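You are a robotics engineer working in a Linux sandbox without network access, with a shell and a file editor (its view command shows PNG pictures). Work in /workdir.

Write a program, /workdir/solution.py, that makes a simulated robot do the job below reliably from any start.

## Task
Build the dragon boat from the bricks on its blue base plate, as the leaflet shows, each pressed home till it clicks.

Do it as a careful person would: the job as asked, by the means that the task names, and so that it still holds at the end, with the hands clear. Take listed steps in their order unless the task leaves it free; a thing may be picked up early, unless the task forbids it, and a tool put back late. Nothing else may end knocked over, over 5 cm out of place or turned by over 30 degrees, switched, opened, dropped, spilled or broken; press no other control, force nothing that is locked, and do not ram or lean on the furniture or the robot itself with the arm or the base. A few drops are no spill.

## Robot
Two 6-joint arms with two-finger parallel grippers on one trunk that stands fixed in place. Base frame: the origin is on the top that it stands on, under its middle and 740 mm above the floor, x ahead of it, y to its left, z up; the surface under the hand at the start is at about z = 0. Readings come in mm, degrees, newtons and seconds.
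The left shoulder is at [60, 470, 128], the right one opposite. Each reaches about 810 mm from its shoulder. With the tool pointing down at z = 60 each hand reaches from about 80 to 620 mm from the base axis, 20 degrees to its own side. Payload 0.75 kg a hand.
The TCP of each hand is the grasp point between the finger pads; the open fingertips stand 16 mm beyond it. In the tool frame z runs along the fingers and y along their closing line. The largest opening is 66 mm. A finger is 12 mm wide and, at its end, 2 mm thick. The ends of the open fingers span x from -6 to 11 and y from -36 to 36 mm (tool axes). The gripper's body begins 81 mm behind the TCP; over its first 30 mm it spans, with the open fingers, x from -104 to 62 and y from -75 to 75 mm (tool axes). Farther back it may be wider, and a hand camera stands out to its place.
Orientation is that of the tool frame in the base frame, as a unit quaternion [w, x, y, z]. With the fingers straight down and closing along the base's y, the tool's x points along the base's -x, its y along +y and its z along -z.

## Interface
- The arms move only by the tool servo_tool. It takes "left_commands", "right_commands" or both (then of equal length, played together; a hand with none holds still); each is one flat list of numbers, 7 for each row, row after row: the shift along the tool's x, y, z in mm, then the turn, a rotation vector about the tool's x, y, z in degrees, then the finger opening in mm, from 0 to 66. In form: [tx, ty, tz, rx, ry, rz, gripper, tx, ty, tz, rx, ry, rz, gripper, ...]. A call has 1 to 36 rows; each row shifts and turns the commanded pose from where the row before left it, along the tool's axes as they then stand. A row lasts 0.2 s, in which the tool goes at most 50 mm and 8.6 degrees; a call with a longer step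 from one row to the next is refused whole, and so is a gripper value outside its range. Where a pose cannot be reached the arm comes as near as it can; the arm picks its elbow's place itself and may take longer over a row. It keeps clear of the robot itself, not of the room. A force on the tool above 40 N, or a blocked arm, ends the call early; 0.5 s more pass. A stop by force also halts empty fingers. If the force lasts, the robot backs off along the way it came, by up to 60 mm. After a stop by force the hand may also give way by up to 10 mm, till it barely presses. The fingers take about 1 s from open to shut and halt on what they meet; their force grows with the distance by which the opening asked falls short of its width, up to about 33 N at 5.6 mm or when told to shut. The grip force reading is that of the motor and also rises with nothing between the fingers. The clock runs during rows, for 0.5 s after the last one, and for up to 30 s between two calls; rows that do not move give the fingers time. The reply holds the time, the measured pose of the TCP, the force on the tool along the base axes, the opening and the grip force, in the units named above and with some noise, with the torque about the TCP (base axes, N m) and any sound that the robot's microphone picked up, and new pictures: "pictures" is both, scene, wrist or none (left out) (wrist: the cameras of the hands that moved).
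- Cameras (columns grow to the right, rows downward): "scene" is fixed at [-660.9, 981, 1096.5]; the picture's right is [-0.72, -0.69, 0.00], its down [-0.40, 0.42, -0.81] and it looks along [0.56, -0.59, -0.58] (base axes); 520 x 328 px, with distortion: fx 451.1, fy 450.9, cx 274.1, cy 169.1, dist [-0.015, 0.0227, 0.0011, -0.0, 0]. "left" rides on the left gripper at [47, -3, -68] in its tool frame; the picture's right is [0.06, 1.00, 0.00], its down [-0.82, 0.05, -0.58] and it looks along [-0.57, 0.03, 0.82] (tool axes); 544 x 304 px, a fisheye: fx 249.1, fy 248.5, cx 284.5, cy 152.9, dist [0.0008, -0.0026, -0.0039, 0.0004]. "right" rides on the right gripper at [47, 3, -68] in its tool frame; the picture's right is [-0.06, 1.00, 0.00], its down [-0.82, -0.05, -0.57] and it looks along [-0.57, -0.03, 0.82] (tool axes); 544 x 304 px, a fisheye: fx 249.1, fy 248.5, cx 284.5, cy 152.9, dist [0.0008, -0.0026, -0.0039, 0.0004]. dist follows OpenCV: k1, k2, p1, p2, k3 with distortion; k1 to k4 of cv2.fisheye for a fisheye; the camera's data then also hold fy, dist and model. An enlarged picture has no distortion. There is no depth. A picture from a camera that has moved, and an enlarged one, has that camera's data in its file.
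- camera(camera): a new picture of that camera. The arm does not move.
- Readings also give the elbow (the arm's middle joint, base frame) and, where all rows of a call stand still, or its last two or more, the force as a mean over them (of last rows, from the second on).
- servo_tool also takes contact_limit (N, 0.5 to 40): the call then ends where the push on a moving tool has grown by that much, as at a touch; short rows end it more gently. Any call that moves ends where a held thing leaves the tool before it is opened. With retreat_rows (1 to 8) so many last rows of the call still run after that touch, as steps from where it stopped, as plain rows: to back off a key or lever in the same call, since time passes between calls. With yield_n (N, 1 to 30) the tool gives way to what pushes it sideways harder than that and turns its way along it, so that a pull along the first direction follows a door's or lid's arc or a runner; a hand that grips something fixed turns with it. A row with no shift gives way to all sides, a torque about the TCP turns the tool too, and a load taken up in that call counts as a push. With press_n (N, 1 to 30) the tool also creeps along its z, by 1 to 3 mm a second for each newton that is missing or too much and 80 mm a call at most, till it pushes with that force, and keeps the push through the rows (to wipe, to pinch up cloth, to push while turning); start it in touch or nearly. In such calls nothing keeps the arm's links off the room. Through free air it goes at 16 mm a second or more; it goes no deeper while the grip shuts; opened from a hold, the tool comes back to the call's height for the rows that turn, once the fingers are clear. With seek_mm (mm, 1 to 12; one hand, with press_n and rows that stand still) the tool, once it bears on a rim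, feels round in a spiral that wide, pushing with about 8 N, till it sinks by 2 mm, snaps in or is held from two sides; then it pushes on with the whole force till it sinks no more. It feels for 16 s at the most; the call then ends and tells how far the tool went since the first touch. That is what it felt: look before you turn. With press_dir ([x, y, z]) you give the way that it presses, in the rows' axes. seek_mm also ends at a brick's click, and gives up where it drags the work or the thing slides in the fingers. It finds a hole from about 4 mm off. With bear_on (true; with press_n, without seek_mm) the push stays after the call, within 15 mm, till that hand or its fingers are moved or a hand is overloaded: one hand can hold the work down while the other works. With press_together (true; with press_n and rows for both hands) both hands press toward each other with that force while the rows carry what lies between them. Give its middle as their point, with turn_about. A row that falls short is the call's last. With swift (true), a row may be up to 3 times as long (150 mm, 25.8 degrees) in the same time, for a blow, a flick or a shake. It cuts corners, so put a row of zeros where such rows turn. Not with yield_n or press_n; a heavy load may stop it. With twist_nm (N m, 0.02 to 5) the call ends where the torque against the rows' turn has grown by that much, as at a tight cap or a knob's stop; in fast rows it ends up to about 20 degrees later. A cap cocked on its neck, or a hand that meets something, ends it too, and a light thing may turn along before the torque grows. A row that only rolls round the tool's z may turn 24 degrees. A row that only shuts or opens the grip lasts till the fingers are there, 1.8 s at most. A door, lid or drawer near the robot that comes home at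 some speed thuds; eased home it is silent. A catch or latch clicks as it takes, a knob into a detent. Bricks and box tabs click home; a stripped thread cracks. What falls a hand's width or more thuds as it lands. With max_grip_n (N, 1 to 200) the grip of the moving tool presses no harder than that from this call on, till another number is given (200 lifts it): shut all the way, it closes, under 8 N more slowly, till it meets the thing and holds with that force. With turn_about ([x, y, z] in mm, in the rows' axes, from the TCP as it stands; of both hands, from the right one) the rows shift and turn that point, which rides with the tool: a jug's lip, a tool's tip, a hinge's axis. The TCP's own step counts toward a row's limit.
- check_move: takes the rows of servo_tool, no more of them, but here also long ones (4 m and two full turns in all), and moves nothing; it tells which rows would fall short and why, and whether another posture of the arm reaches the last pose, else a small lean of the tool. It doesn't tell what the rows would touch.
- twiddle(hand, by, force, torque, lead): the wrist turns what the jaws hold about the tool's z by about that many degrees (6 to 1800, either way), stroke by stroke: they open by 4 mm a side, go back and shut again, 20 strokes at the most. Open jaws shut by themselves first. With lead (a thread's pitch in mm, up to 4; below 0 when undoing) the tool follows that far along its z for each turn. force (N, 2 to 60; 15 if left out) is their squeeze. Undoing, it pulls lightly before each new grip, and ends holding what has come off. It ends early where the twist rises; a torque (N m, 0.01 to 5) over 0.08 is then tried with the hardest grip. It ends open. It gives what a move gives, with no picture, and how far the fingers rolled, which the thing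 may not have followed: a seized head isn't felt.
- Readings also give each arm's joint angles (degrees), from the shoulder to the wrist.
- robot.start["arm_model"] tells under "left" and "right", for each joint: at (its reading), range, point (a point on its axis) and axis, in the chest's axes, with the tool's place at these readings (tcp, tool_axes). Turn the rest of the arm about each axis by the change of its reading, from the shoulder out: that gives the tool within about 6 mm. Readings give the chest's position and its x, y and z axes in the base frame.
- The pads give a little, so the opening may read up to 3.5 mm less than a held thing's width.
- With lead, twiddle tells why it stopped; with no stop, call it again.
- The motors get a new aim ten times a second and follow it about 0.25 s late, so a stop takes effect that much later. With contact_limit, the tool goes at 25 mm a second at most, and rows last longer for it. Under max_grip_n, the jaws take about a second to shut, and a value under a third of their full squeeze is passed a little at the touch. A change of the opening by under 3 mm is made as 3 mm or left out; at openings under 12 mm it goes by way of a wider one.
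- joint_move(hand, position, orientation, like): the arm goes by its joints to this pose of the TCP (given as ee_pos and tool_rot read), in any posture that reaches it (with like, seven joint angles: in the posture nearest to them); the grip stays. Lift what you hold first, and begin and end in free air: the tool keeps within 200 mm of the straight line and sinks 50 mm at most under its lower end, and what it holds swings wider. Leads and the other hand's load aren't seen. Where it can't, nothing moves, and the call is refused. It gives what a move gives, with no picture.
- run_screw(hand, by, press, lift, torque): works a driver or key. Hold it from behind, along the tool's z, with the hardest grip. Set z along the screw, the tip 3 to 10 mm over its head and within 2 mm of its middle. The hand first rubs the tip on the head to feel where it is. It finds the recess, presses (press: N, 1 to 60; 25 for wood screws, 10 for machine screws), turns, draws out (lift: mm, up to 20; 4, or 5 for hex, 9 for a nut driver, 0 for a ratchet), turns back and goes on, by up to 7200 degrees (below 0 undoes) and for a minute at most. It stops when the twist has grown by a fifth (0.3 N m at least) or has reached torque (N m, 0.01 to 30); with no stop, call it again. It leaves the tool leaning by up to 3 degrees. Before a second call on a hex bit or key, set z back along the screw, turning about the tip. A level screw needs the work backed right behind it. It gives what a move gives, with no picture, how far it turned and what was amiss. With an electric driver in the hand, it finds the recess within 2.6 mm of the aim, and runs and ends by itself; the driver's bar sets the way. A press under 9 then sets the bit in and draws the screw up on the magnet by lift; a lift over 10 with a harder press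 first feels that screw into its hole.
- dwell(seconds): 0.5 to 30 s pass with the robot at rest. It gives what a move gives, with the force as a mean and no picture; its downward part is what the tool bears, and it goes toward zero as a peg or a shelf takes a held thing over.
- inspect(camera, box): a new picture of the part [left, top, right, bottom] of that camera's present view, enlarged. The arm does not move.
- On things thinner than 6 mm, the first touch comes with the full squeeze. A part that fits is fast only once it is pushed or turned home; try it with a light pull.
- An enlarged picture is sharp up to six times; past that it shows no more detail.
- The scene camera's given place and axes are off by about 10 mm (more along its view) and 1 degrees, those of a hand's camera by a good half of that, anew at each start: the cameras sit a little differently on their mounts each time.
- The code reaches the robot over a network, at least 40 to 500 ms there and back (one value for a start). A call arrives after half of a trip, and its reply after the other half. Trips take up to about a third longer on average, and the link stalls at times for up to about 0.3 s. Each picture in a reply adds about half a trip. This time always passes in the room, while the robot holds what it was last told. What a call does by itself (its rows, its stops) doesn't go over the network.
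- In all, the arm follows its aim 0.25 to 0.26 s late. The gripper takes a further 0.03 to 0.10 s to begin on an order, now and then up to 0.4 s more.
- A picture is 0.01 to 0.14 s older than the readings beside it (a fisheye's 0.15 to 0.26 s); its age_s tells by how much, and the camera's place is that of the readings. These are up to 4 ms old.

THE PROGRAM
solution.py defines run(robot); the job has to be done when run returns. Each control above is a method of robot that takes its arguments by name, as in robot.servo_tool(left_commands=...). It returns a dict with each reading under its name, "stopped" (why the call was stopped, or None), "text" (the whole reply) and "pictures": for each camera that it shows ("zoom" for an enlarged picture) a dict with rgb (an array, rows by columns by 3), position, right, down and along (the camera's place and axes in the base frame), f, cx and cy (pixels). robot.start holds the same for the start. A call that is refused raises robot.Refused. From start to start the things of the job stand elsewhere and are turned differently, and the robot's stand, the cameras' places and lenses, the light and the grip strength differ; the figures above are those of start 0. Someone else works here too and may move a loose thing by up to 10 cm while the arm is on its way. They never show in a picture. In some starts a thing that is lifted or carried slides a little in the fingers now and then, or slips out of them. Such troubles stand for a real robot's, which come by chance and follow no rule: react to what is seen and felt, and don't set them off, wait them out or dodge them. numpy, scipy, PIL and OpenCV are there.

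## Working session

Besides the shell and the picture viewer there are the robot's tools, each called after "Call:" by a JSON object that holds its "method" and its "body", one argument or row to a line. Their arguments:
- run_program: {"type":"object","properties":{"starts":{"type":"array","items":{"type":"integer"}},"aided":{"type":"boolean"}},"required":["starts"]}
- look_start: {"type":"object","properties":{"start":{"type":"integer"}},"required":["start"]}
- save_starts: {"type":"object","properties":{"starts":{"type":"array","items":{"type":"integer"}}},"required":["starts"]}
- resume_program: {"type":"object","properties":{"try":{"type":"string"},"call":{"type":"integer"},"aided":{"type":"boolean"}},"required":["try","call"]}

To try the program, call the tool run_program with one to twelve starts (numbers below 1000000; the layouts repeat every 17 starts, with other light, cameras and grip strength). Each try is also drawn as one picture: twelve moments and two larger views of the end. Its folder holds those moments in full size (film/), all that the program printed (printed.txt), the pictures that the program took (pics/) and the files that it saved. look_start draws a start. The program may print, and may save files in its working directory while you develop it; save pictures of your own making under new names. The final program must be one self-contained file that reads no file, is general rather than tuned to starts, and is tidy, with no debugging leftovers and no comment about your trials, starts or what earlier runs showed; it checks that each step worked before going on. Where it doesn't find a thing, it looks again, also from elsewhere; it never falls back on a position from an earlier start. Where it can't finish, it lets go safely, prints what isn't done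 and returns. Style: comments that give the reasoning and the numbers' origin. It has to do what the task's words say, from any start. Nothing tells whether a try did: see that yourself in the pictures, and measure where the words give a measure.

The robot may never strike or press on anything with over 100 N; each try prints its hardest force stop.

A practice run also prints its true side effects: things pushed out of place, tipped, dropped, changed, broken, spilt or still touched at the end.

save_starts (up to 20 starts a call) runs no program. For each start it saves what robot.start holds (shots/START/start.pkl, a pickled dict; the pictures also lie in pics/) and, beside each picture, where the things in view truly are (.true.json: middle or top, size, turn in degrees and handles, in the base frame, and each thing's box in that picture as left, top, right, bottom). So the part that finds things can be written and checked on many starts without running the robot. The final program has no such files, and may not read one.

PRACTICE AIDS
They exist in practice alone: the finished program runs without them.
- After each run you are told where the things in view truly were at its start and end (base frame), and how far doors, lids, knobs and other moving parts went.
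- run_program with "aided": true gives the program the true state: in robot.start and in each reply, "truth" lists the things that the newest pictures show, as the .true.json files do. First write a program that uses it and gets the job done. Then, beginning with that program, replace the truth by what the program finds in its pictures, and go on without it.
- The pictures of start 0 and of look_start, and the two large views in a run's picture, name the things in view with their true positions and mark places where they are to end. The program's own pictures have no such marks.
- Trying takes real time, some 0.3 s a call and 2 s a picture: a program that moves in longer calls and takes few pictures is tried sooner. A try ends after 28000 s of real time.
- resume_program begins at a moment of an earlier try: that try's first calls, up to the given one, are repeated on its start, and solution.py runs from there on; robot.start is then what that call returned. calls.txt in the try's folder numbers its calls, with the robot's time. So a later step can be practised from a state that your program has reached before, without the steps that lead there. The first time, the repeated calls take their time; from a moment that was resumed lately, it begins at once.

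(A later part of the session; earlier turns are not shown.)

```bash
cd /workdir; head -62 runs/004_start7/printed.txt | cut -c1-330; ls runs/004_start7/pics; python3 -c "
import cv2, numpy as np, glob
fs=sorted(glob.glob('runs/004_start7/pics/*.png'))[3:]
ims=[cv2.imread(f) for f in fs]
print([(f,i.shape) for f,i in zip(fs,ims)])
ims=[np.pad(i,((0,544-i.shape[0]),(0,544-i.shape[1]),(0,0))) for i in ims]
while len(ims)%3: ims.append(ims[0]*0)
cv2.imwrite('tmp/a.png',np.vstack([np.hstack(ims[k:k+3]) for k in range(0,len(ims),3)]))"
```

```text
go t 4.8 [222.7  18.9 125.5] [-0.65 -0.49  0.65] F [-0.7, 0.8, 1.1] [70.3, 25.1, 0.0, 74.4, -0.3, 79.8, -19.1] None
go t 5.8 [221.8  20.2  71.8] [ 0.   -0.32 -0.  ] F [0.2, -1.3, 2.0] [70.3, 27.9, 0.0, 80.3, -0.3, 71.7, -19.6] None
[0, 0, 544, 304] 0.51 times; it has an f, cx and cy of its own {'position': array([218.4,  67.4, 139.7]), 'right': array([1.  , 0.06, 0.  ]), 'down': array([ 0.05, -0.82,  0.58]), 'along': array([ 0.04, -0.57, -0.82]), 'f': 126.9, 'cx': 271.8, 'cy': 271.8, 'age_s': 0.223, 'rgb': (544, 544, 3)}
[135, 0, 435, 300] 1.34 times; it has an f, cx and cy of its own {'position': array([218.4,  67.4, 139.5]), 'right': array([1.  , 0.06, 0.  ]), 'down': array([ 0.05, -0.82,  0.58]), 'along': array([ 0.04, -0.57, -0.82]), 'f': 332.8, 'cx': 270.6, 'cy': 279.0, 'age_s': 0.229, 'rgb': (544, 544, 3)}
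[185, 0, 385, 200] 2.21 times; it has an f, cx and cy of its own {'position': array([218.4,  67.4, 139.4]), 'right': array([1.  , 0.06, 0.  ]), 'down': array([ 0.05, -0.82,  0.58]), 'along': array([ 0.04, -0.57, -0.82]), 'f': 550.2, 'cx': 270.2, 'cy': 424.6, 'age_s': 0.235, 'rgb': (544, 544, 3)}
[185, 0, 385, 60] 2.21 times; it has an f, cx and cy of its own {'position': array([218.4,  67.4, 139.4]), 'right': array([1.  , 0.06, 0.  ]), 'down': array([ 0.05, -0.82,  0.58]), 'along': array([ 0.04, -0.57, -0.82]), 'f': 550.2, 'cx': 270.2, 'cy': 588.4, 'age_s': 0.218, 'rgb': (544, 544, 3)}
[185, -100, 385, 100] refused -100 is not a number from 0 to 304
[240, 0, 330, 200] 2.40 times; it has an f, cx and cy of its own {'position': array([218.4,  67.5, 139.3]), 'right': array([1.  , 0.06, 0.  ]), 'down': array([ 0.05, -0.82,  0.58]), 'along': array([ 0.04, -0.57, -0.82]), 'f': 597.2, 'cx': 270.4, 'cy': 428.0, 'age_s': 0.204, 'rgb': (544, 544, 3)}
zero t 7.5 [221.2  20.1  70.5] [ 0.   -0.32 -0.  ] F [-0.7, -1.0, 2.6] [70.4, 27.9, 0.0, 80.5, -0.3, 71.6, -19.6] None
zero t 8.3 [221.1  20.2  70.4] [ 0.08 -0.24 -0.  ] F [0.2, -0.9, 2.1] [70.4, 27.9, 0.0, 80.5, -0.3, 71.6, -19.6] None
zero t 9.1 [220.9  20.7  69.8] [ 0.16 -0.16 -0.16] F [1.2, -2.0, 1.5] [70.4, 27.9, 0.0, 80.6, -0.3, 71.5, -19.7] None
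dwell t 12.7 [220.6  21.1  69.2] [ 0.24 -0.08 -0.16] F [1.1, -1.7, 1.6] [70.4, 28.0, 0.0, 80.7, -0.3, 71.5, -19.7] None
ax0 1 t 13.5 [220.5  21.2  69. ] [ 0.24 -0.08 -0.16] F [0.4, -1.8, 0.9] [70.4, 28.0, 0.0, 80.8, -0.2, 71.5, -19.7] None
ax0 1 t 14.3 [220.3  21.9  68.1] [ 0.32 -0.16 -0.16] F [1.7, -3.6, 2.2] [70.4, 28.0, 0.0, 80.9, -0.2, 71.4, -19.8] None
ax0 1 t 15.1 [219.7  23.4  65.9] [ 0.65  0.   -0.16] F [1.4, -4.2, 1.1] [70.4, 28.0, 0.0, 81.4, -0.2, 71.2, -19.8] None
ax0 1 t 15.9 [219.7  23.6  65.7] [ 0.65  0.   -0.32] F [0.9, -4.2, 1.2] [70.4, 28.0, 0.0, 81.4, -0.2, 71.2, -19.8] None
ax0 1 t 16.7 [219.5  24.7  63.8] [ 0.89  0.08 -0.32] F [1.7, -5.2, 0.8] [70.4, 28.0, 0.0, 81.8, -0.2, 71.0, -19.9] None
ax0 -1 t 17.5 [219.5  24.8  63.8] [ 0.89  0.08 -0.32] F [0.4, -2.9, -1.3] [70.4, 28.0, 0.0, 81.8, -0.2, 71.0, -19.9] None
ax0 -1 t 18.3 [219.4  25.   63.8] [ 0.81  0.16 -0.4 ] F [-0.4, 2.1, -0.1] [70.4, 28.0, 0.0, 81.8, -0.2, 71.1, -19.9] None
ax0 -1 t 19.1 [219.   25.4  63.7] [ 1.05  0.08 -0.4 ] F [-1.5, 6.5, -1.0] [70.4, 28.0, 0.0, 81.8, -0.2, 71.2, -19.9] None
ax0 -1 t 19.9 [219.3  24.3  65.4] [ 0.73  0.08 -0.4 ] F [-2.8, 6.4, -0.3] [70.4, 28.0, 0.0, 81.5, -0.2, 71.4, -19.9] None
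ax0 -1 t 20.7 [219.4  23.9  65.7] [ 0.73  0.08 -0.4 ] F [-2.9, 7.9, -0.7] [70.4, 28.0, 0.0, 81.4, -0.2, 71.4, -19.9] None
ax0 3 t 21.5 [219.8  23.8  65.9] [ 0.65  0.   -0.4 ] F [0.4, -1.3, 0.7] [70.4, 28.0, 0.0, 81.4, -0.2, 71.3, -19.9] None
ax0 3 t 22.3 [218.6  26.4  61.6] [ 0.97  0.16 -0.32] F [2.4, -7.5, -0.1] [70.4, 28.0, 0.0, 82.2, -0.2, 70.9, -20.0] None
ax0 -3 t 23.1 [218.5  26.9  61.7] [ 1.21  0.24 -0.4 ] F [-0.8, 3.9, -0.5] [70.4, 28.0, 0.0, 82.2, -0.2, 71.0, -20.0] None
ax0 -3 t 23.9 [219.4  24.3  64.8] [ 0.73  0.08 -0.4 ] F [-2.3, 7.0, -1.3] [70.4, 28.0, 0.0, 81.5, -0.2, 71.3, -20.0] None
ax1 1 t 24.7 [219.7  23.5  66.1] [ 0.73  0.08 -0.4 ] F [-1.4, 7.6, -0.4] [70.4, 28.0, 0.0, 81.3, -0.2, 71.5, -20.0] None
ax1 1 t 25.5 [219.9  23.7  65.4] [ 0.73  0.08 -0.4 ] F [-3.4, 7.0, 0.2] [70.4, 28.1, 0.0, 81.3, -0.2, 71.5, -20.0] None
ax1 1 t 26.3 [220.   23.4  65.7] [ 0.73  0.08 -0.49] F [-3.8, 6.7, -0.8] [70.4, 28.1, 0.0, 81.2, -0.2, 71.5, -20.1] None
ax1 1 t 27.1 [220.5  22.5  65.6] [ 0.73  0.08 -0.49] F [-4.1, 7.2, -1.2] [70.4, 28.2, 0.0, 80.9, -0.2, 71.6, -20.1] None
ax1 1 t 27.9 [221.8  22.7  66.1] [ 0.73  0.08 -0.49] F [-2.8, 7.2, -0.6] [70.2, 28.3, 0.0, 80.8, -0.2, 71.7, -20.3] None
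ax1 -1 t 28.7 [221.9  22.5  66.2] [ 0.73  0.08 -0.49] F [-1.2, 2.4, 1.2] [70.2, 28.3, 0.0, 80.8, -0.2, 71.6, -20.3] None
ax1 -1 t 29.7 [222.   22.4  66.1] [ 0.65  0.   -0.49] F [-0.5, 1.7, 0.5] [70.2, 28.3, 0.0, 80.7, -0.2, 71.6, -20.3] None
ax1 -1 t 30.5 [222.   22.4  66.1] [ 0.65  0.   -0.49] F [-1.1, 1.8, 0.5] [70.2, 28.3, 0.0, 80.7, -0.2, 71.6, -20.3] None
ax1 -1 t 31.3 [222.   22.2  66. ] [ 0.65  0.   -0.49] F [0.4, 1.4, -0.4] [70.2, 28.3, 0.0, 80.7, -0.2, 71.5, -20.3] None
ax1 -1 t 32.1 [222.  22.  66.] [ 0.65  0.   -0.49] F [-0.6, 0.6, 1.1] [70.2, 28.4, 0.0, 80.7, -0.2, 71.5, -20.3] None
ax1 3 t 32.9 [221.9  22.3  66. ] [ 0.57  0.08 -0.49] F [-1.8, 5.0, -0.4] [70.2, 28.3, 0.0, 80.7, -0.2, 71.6, -20.3] None
ax1 3 t 33.7 [222.6  22.3  66.2] [ 0.73  0.08 -0.65] F [-3.5, 7.8, 0.0] [70.1, 28.4, 0.0, 80.6, -0.2, 71.7, -20.4] None
ax1 -3 t 34.5 [223.   22.1  66.3] [ 0.73  0.08 -0.49] F [-0.9, 4.0, 0.2] [70.1, 28.5, 0.0, 80.5, -0.2, 71.8, -20.4] None
ax1 -3 t 35.3 [221.8  21.4  66.1] [ 0.65  0.   -0.65] F [1.5, -2.3, 1.5] [70.2, 28.5, 0.0, 80.5, -0.2, 71.7, -20.4] None
ax2 1 t 36.1 [221.7  21.   66.1] [ 0.49  0.   -0.65] F [2.1, -2.3, 1.4] [70.3, 28.5, 0.0, 80.5, -0.2, 71.5, -20.4] None
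ax2 1 t 36.9 [221.7  20.9  65.3] [ 0.41  0.08 -0.65] F [1.3, -3.4, 0.8] [70.3, 28.5, 0.0, 80.6, -0.2, 71.3, -20.4] None
ax2 1 t 37.7 [221.7  20.8  65.2] [ 0.41  0.08 -0.65] F [2.4, -2.9, 1.3] [70.3, 28.5, 0.0, 80.7, -0.2, 71.2, -20.4] None
ax2 1 t 38.5 [221.9  20.1  64.6] [ 0.24 -0.08 -0.65] F [0.9, -2.1, 0.5] [70.3, 28.5, 0.0, 80.8, -0.2, 70.9, -20.4] None
ax2 1 t 39.3 [221.9  20.   64.4] [ 0.24 -0.08 -0.65] F [0.3, -0.3, 1.7] [70.3, 28.5, 0.0, 80.8, -0.2, 70.9, -20.4] None
ax2 -1 t 40.1 [221.8  20.1  64.3] [ 0.24 -0.08 -0.65] F [-1.2, -0.8, 1.6] [70.3, 28.5, 0.0, 80.8, -0.2, 70.9, -20.4] None
ax2 -1 t 41.0 [221.6  20.3  64.2] [ 0.32 -0.16 -0.65] F [0.6, 1.2, 0.0] [70.3, 28.5, 0.0, 80.8, -0.2, 70.9, -20.4] None
ax2 -1 t 41.8 [221.4  20.9  64.1] [ 0.32  0.   -0.65] F [0.8, 0.0, 0.5] [70.3, 28.5, 0.0, 80.8, -0.2, 71.1, -20.3] None
ax2 -1 t 42.6 [221.2  21.2  64. ] [ 0.49  0.   -0.65] F [1.0, -1.0, 0.6] [70.3, 28.5, 0.0, 80.8, -0.2, 71.2, -20.3] None
ax2 -1 t 43.4 [221.   21.6  64. ] [ 0.65  0.   -0.65] F [1.0, -1.4, -0.8] [70.3, 28.5, 0.0, 80.8, -0.2, 71.2, -20.3] None
ax2 3 t 44.2 [221.1  21.4  63.9] [ 0.49  0.   -0.65] F [1.5, -1.4, 1.7] [70.3, 28.5, 0.0, 80.9, -0.2, 71.2, -20.3] None
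ax2 3 t 45.0 [221.5  20.   63.3] [ 0.16 -0.16 -0.65] F [0.3, -2.3, 1.9] [70.3, 28.5, 0.0, 81.0, -0.2, 70.7, -20.3] None
ax2 -3 t 45.9 [221.   20.8  62.9] [ 0.32  0.   -0.65] F [0.1, -0.4, 1.2] [70.3, 28.5, 0.0, 81.1, -0.2, 70.8, -20.3] None
ax2 -3 t 46.6 [220.6  22.2  62.9] [ 0.73  0.08 -0.65] F [-0.2, 0.7, -0.6] [70.3, 28.5, 0.0, 81.1, -0.2, 71.2, -20.3] None
ax3 1 t 47.5 [216.8  23.1  63.6] [ 1.05  1.22 -0.65] F [-1.7, 4.2, 0.0] [70.3, 28.5, 0.0, 81.0, 0.8, 71.9, -20.7] None
ax3 1 t 48.3 [217.3  23.1  66.1] [ 0.89  2.19 -0.65] F [-4.1, 8.9, 0.0] [69.9, 28.5, 0.0, 80.5, 1.8, 72.6, -21.3] None
ax3 1 t 49.1 [216.9  22.6  66.1] [ 0.81  3.24 -0.57] F [-3.3, 7.8, -0.5] [69.5, 28.8, 0.0, 79.9, 2.8, 73.2, -22.0] None
ax3 -1 t 49.9 [220.1  21.6  65.9] [ 0.65  2.27 -0.81] F [-0.6, 0.2, 1.2] [69.5, 28.8, 0.0, 79.9, 2.0, 72.6, -21.9] None
ax3 -1 t 50.9 [221.   21.5  65.8] [ 0.97  1.3  -0.81] F [1.2, -0.7, 1.0] [69.9, 28.9, 0.0, 79.9, 1.0, 72.6, -21.2] None
ax3 -1 t 51.7 [221.4  20.7  64.7] [ 0.81  0.65 -0.81] F [1.8, -4.9, 0.7] [70.1, 28.9, 0.0, 80.1, 0.3, 72.0, -20.8] None
ax4 1 t 52.5 [221.5  22.2  64.5] [ 1.46  0.   -0.97] F [0.5, -0.1, -0.3] [70.4, 28.9, 0.0, 80.1, -0.5, 72.3, -20.4] None
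ax4 1 t 53.3 [220.1  24.2  65.6] [ 2.67  0.41 -0.65] F [-2.9, 7.6, -0.7] [70.5, 29.3, 0.0, 79.3, -0.6, 74.2, -20.0] None
000_left.json
000_left.png
000_right.json
000_right.png
000_scene.json
000_scene.png
003_left.json
003_left.png
003_scene.json
003_scene.png
004_zoom.json
004_zoom.png
005_zoom.json
005_zoom.png
006_zoom.json
006_zoom.png
007_zoom.json
007_zoom.png
008_zoom.json
008_zoom.png
[('runs/004_start7/pics/003_left.png', (304, 544, 3)), ('runs/004_start7/pics/003_scene.png', (328, 520, 3)), ('runs/004_start7/pics/004_zoom.png', (544, 544, 3)), ('runs/004_start7/pics/005_zoom.png', (544, 544, 3)), ('runs/004_start7/pics/006_zoom.png', (544, 544, 3)), ('runs/004_start7/pics/007_zoom.png', (544, 544, 3)), ('runs/004_start7/pics/008_zoom.png', (544, 544, 3))]
```

View /workdir/tmp/a.png

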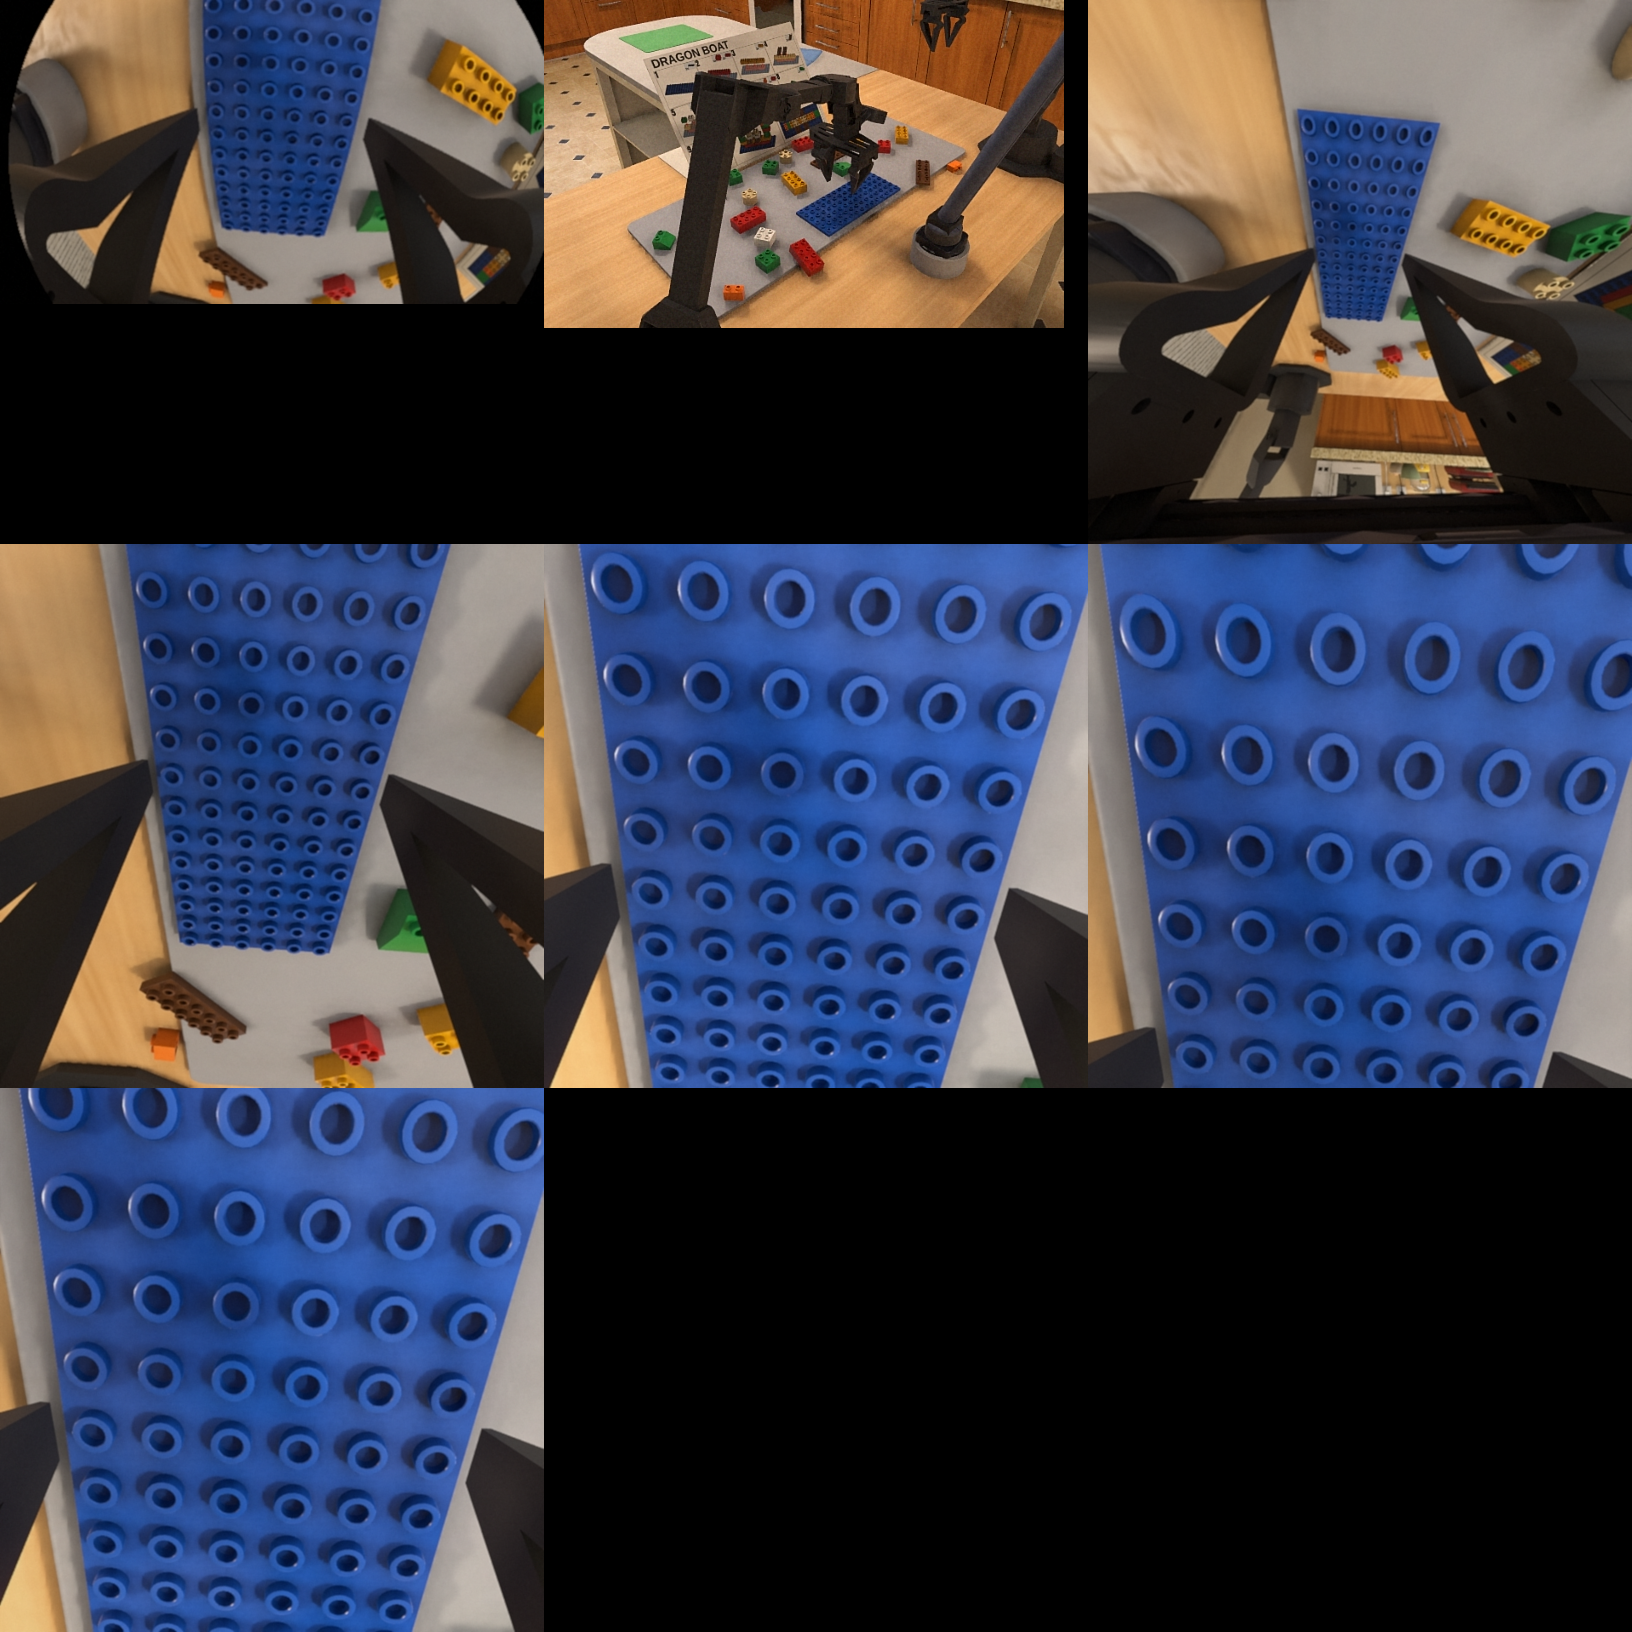

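```bash
cd /workdir; mkdir -p dev; cat > dev/base.py <<'EOF'
import numpy as np, cv2, time, pickle
from scipy.spatial.transform import Rotation as Rot
np.set_printoptions(precision=2,suppress=True,linewidth=200)
def pose(r,h):
    q=r[h+'_tool_rot']; return np.array(r[h+'_ee_pos']), Rot.from_quat([q[1],q[2],q[3],q[0]])
def rows_to(p0,R0,p1,R1,g,step=40,ang=7,nmin=1):
    rv=(R0.inv()*R1).as_rotvec(degrees=True)
    n=int(max(nmin,np.ceil(np.linalg.norm(p1-p0)/step),np.ceil(np.linalg.norm(rv)/ang)))
    out=[];R=R0
    for i in range(n):
        d=R.inv().apply((p1-p0)/n); out+= list(d)+list(rv/n)+[g]; R=R*Rot.from_rotvec(rv/n,degrees=True)
    return [float(x) for x in out]
DOWN=Rot.from_matrix([[-1,0,0],[0,1,0],[0,0,-1]])
def down(yaw): return Rot.from_euler('z',yaw,degrees=True)*DOWN
class D:
    def __init__(s,robot):
        s.robot=robot; s.r=robot.start; s.cmd={h:pose(s.r,h) for h in ('left','right')}; s.g={'left':66,'right':66}; s.log=[]
    def go(s,h,p,R=None,g=None,still=0,nmin=1,**k):
        p0,R0=s.cmd[h]; R=R0 if R is None else R
        if g is not None: s.g[h]=g
        s.r=s.robot.servo_tool(**{h+'_commands':rows_to(p0,R0,np.array(p,float),R,s.g[h],nmin=nmin)+[0,0,0,0,0,0,s.g[h]]*still},**k)
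        s.cmd[h]=(np.array(p,float),R)
        s.rec('go',h)
        if s.r['stopped']: print('STOP',s.r['stopped'])
        return s.r
    def rec(s,tag,h,**k):
        s.log.append(dict(tag=tag,h=h,cmd=(s.cmd[h][0],s.cmd[h][1].as_matrix()),r={a:b for a,b in s.r.items() if a!='pictures'},**k))
    def look(s,h,box,tag='look',cam=None):
        z=s.robot.inspect(camera=cam or h,box=box); s.rec(tag,h,pic=z['pictures']['zoom'],truth=z.get('truth')); return z['pictures']['zoom']
    def save(s): pickle.dump(s.log,open('log.pkl','wb'))
EOF
cat dev/base.py > solution.py; cat >> solution.py <<'EOF'
def run(robot):
    d=D(robot)
    d.go('right',[300,-400,220],down(0))
    for h,sg in (('left',1),('right',-1)):
        for p,yaw in [((221,20,120),-90),((221,20,60),-90),((221,70,60),-90),((221,-40,60),-90),((221,-40,130),-90),((221,0,60),-45),((221,0,60),0),((221,0,60),45),((221,0,60),90),((260,40,120),0),((221,0,120),-90)]:
            d.go(h,[p[0],p[1]*sg,p[2]],down(yaw*sg),still=3)
            d.look(h,[160,0,410,200],'plate')
        d.go(h,[221,0,60],down(-90*sg),still=3); d.look(h,[160,0,410,200],'small')
        for dp in [(8,0,0),(10,0,0),(-8,0,0),(-10,0,0),(0,8,0),(0,-8,0),(0,0,10),(0,0,-10)]:
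            d.go(h,np.array([221,0,60])+dp,still=3); d.look(h,[160,0,410,200],'small')
        d.go(h,[300,400*sg,220],down(0))
    d.save()
EOF
```

```text
(no output)
```

Call:
{"method": "run_program", "body": {
  "starts": [7,0,2],
  "aided": true
}}

```text
start 7: the program ran to its end; ended at 97 s after 83 calls; force stops 0; side effects: none; picture: runs/005_start7/film.png
truly, at the start (base frame, mm): blue base plate middle [221.0, -2.0, 14.0], turned 90.0 degrees; red two-by-four brick middle [314.0, 196.0, 21.0], turned 88.0 degrees; red two-by-two brick middle [310.0, -222.0, 21.0], turned 41.0 degrees; red two-by-four brick middle [157.0, 183.0, 20.0], turned 174.0 degrees; yellow two-by-four brick middle [386.0, -182.0, 21.0], turned 35.0 degrees; yellow two-by-four brick middle [347.0, 47.0, 21.0], turned -13.0 degrees; yellow two-by-four brick middle [317.0, -303.0, 21.0], turned 129.0 degrees; brown two-by-six building plate middle [179.0, -205.0, 14.0], turned 126.0 degrees; brown two-by-six building plate middle [374.0, -89.0, 14.0], turned 90.0 degrees; white two-by-two brick middle [248.0, 206.0, 21.0], turned 30.0 degrees; white two-by-two brick middle [441.0, 185.0, 21.0], turned 72.0 degrees; green two-by-two brick middle [459.0, 132.0, 21.0], turned 78.0 degrees; green two-by-two brick middle [197.0, 240.0, 21.0], turned 2.0 degrees; beige round brick middle [371.0, 151.0, 21.0], turned 91.0 degrees; beige round brick middle [442.0, -9.0, 21.0], turned 92.0 degrees; green two-by-two sloped brick middle [374.0, 347.0, 21.0], turned -138.0 degrees
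truly, at the end (base frame, mm): blue base plate middle [221.0, -2.0, 14.0], turned 90.0 degrees; red two-by-four brick middle [314.0, 196.0, 21.0], turned 88.0 degrees; red two-by-two brick middle [310.0, -222.0, 21.0], turned 41.0 degrees; red two-by-four brick middle [157.0, 183.0, 20.0], turned 174.0 degrees; yellow two-by-four brick middle [386.0, -182.0, 21.0], turned 35.0 degrees; yellow two-by-four brick middle [347.0, 47.0, 21.0], turned -13.0 degrees; yellow two-by-four brick middle [317.0, -303.0, 21.0], turned 129.0 degrees; brown two-by-six building plate middle [179.0, -205.0, 14.0], turned 126.0 degrees; brown two-by-six building plate middle [374.0, -89.0, 14.0], turned 90.0 degrees; white two-by-two brick middle [248.0, 206.0, 21.0], turned 30.0 degrees; white two-by-two brick middle [441.0, 185.0, 21.0], turned 72.0 degrees; green two-by-two brick middle [459.0, 132.0, 21.0], turned 78.0 degrees; green two-by-two brick middle [197.0, 240.0, 21.0], turned 2.0 degrees; beige round brick middle [371.0, 151.0, 21.0], turned 91.0 degrees; beige round brick middle [442.0, -9.0, 21.0], turned 92.0 degrees; green two-by-two sloped brick middle [374.0, 347.0, 21.0], turned -138.0 degrees

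start 0: the program ran to its end; ended at 116 s after 83 calls; force stops 0; side effects: none; picture: runs/005_start0/film.png
truly, at the start (base frame, mm): blue base plate middle [221.0, -2.0, 14.0], turned 90.0 degrees; red two-by-four brick middle [314.0, 196.0, 21.0], turned 88.0 degrees; red two-by-two brick middle [409.0, -178.0, 21.0], turned 28.0 degrees; red two-by-four brick middle [229.0, 164.0, 21.0], turned 67.0 degrees; yellow two-by-four brick middle [315.0, -221.0, 21.0], turned 87.0 degrees; yellow two-by-four brick middle [379.0, 150.0, 21.0], turned -154.0 degrees; yellow two-by-four brick middle [398.0, -239.0, 21.0], turned 162.0 degrees; brown two-by-six building plate middle [298.0, -334.0, 14.0], turned 147.0 degrees; brown two-by-six building plate middle [374.0, -89.0, 14.0], turned 90.0 degrees; white two-by-two brick middle [270.0, 267.0, 21.0], turned -86.0 degrees; white two-by-two brick middle [403.0, 212.0, 21.0], turned 68.0 degrees; green two-by-two brick middle [354.0, 48.0, 21.0], turned 168.0 degrees; green two-by-two brick middle [427.0, 264.0, 21.0], turned 2.0 degrees; beige round brick middle [425.0, -13.0, 21.0], turned -70.0 degrees; beige round brick middle [449.0, -91.0, 21.0], turned 129.0 degrees; green two-by-two sloped brick middle [297.0, 360.0, 21.0], turned 138.0 degrees
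truly, at the end (base frame, mm): blue base plate middle [221.0, -2.0, 14.0], turned 90.0 degrees; red two-by-four brick middle [314.0, 196.0, 21.0], turned 88.0 degrees; red two-by-two brick middle [409.0, -178.0, 21.0], turned 28.0 degrees; red two-by-four brick middle [229.0, 164.0, 21.0], turned 67.0 degrees; yellow two-by-four brick middle [315.0, -221.0, 21.0], turned 87.0 degrees; yellow two-by-four brick middle [379.0, 150.0, 21.0], turned -154.0 degrees; yellow two-by-four brick middle [398.0, -239.0, 21.0], turned 162.0 degrees; brown two-by-six building plate middle [298.0, -334.0, 14.0], turned 147.0 degrees; brown two-by-six building plate middle [374.0, -89.0, 14.0], turned 90.0 degrees; white two-by-two brick middle [270.0, 267.0, 21.0], turned -86.0 degrees; white two-by-two brick middle [403.0, 212.0, 21.0], turned 68.0 degrees; green two-by-two brick middle [354.0, 48.0, 21.0], turned 168.0 degrees; green two-by-two brick middle [427.0, 264.0, 21.0], turned 2.0 degrees; beige round brick middle [425.0, -13.0, 21.0], turned -70.0 degrees; beige round brick middle [449.0, -91.0, 21.0], turned 129.0 degrees; green two-by-two sloped brick middle [297.0, 360.0, 21.0], turned 138.0 degrees

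start 2: the program ran to its end; ended at 95 s after 83 calls; force stops 0; side effects: none; picture: runs/005_start2/film.png
truly, at the start (base frame, mm): blue base plate middle [221.0, -2.0, 14.0], turned 90.0 degrees; red two-by-four brick middle [314.0, 196.0, 21.0], turned 88.0 degrees; red two-by-two brick middle [455.0, -130.0, 21.0], turned 70.0 degrees; red two-by-four brick middle [349.0, 338.0, 21.0], turned -10.0 degrees; yellow two-by-four brick middle [315.0, -221.0, 21.0], turned 87.0 degrees; yellow two-by-four brick middle [383.0, -115.0, 21.0], turned -80.0 degrees; yellow two-by-four brick middle [266.0, -308.0, 21.0], turned 2.0 degrees; brown two-by-six building plate middle [169.0, -202.0, 14.0], turned 43.0 degrees; brown two-by-six building plate middle [424.0, -45.0, 14.0], turned 180.0 degrees; white two-by-two brick middle [355.0, 267.0, 21.0], turned -89.0 degrees; white two-by-two brick middle [460.0, 12.0, 21.0], turned -165.0 degrees; green two-by-two brick middle [424.0, 75.0, 21.0], turned 103.0 degrees; green two-by-two brick middle [170.0, 218.0, 21.0], turned -164.0 degrees; beige round brick middle [371.0, 151.0, 21.0], turned 91.0 degrees; beige round brick middle [423.0, 145.0, 21.0], turned -33.0 degrees; green two-by-two sloped brick middle [165.0, 279.0, 21.0], turned 67.0 degrees
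truly, at the end (base frame, mm): blue base plate middle [221.0, -2.0, 14.0], turned 90.0 degrees; red two-by-four brick middle [314.0, 196.0, 21.0], turned 88.0 degrees; red two-by-two brick middle [455.0, -130.0, 21.0], turned 70.0 degrees; red two-by-four brick middle [349.0, 338.0, 21.0], turned -10.0 degrees; yellow two-by-four brick middle [315.0, -221.0, 21.0], turned 87.0 degrees; yellow two-by-four brick middle [383.0, -115.0, 21.0], turned -80.0 degrees; yellow two-by-four brick middle [266.0, -308.0, 21.0], turned 2.0 degrees; brown two-by-six building plate middle [169.0, -202.0, 14.0], turned 43.0 degrees; brown two-by-six building plate middle [424.0, -45.0, 14.0], turned 180.0 degrees; white two-by-two brick middle [355.0, 267.0, 21.0], turned -89.0 degrees; white two-by-two brick middle [460.0, 12.0, 21.0], turned -165.0 degrees; green two-by-two brick middle [424.0, 75.0, 21.0], turned 103.0 degrees; green two-by-two brick middle [170.0, 218.0, 21.0], turned -164.0 degrees; beige round brick middle [371.0, 151.0, 21.0], turned 91.0 degrees; beige round brick middle [423.0, 145.0, 21.0], turned -33.0 degrees; green two-by-two sloped brick middle [165.0, 279.0, 21.0], turned 67.0 degrees
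```

```bash
cd /workdir; ls runs; ls runs/005*
```

```text
002_start2
003_start2
004_start7
005_start0
005_start2
005_start7
runs/005_start0:
calls.txt
film
film.png
log.pkl
pics
printed.txt
solution.py

runs/005_start2:
calls.txt
film
film.png
log.pkl
pics
printed.txt
solution.py

runs/005_start7:
calls.txt
film
film.png
log.pkl
pics
printed.txt
solution.py
```

```bash
cd /workdir; cat > dev/mont.py <<'EOF'
import cv2, numpy as np, sys
def mont(ims, cols=4, size=400, out='/workdir/tmp/a.png'):
    r=[]
    for i in ims:
        s=size/max(i.shape[:2]); i=cv2.resize(i,None,fx=s,fy=s,interpolation=cv2.INTER_AREA if s<1 else cv2.INTER_CUBIC)
        r.append(np.pad(i,((0,size-i.shape[0]),(0,size-i.shape[1]),(0,0))))
    while len(r)%cols: r.append(r[0]*0)
    cv2.imwrite(out,np.vstack([np.hstack(r[k:k+cols]) for k in range(0,len(r),cols)]))
if __name__=='__main__':
    mont([cv2.imread(f) for f in sys.argv[3:]],int(sys.argv[1]),int(sys.argv[2]))
EOF
python3 dev/mont.py 4 360 $(ls runs/005_start0/pics/*zoom.png | sed -n '1p;2p;5p;7p;21p;22p;25p;29p') $(ls runs/005_start2/pics/*zoom.png | sed -n '1p;2p;21p;29p')
```

```text
(no output)
```

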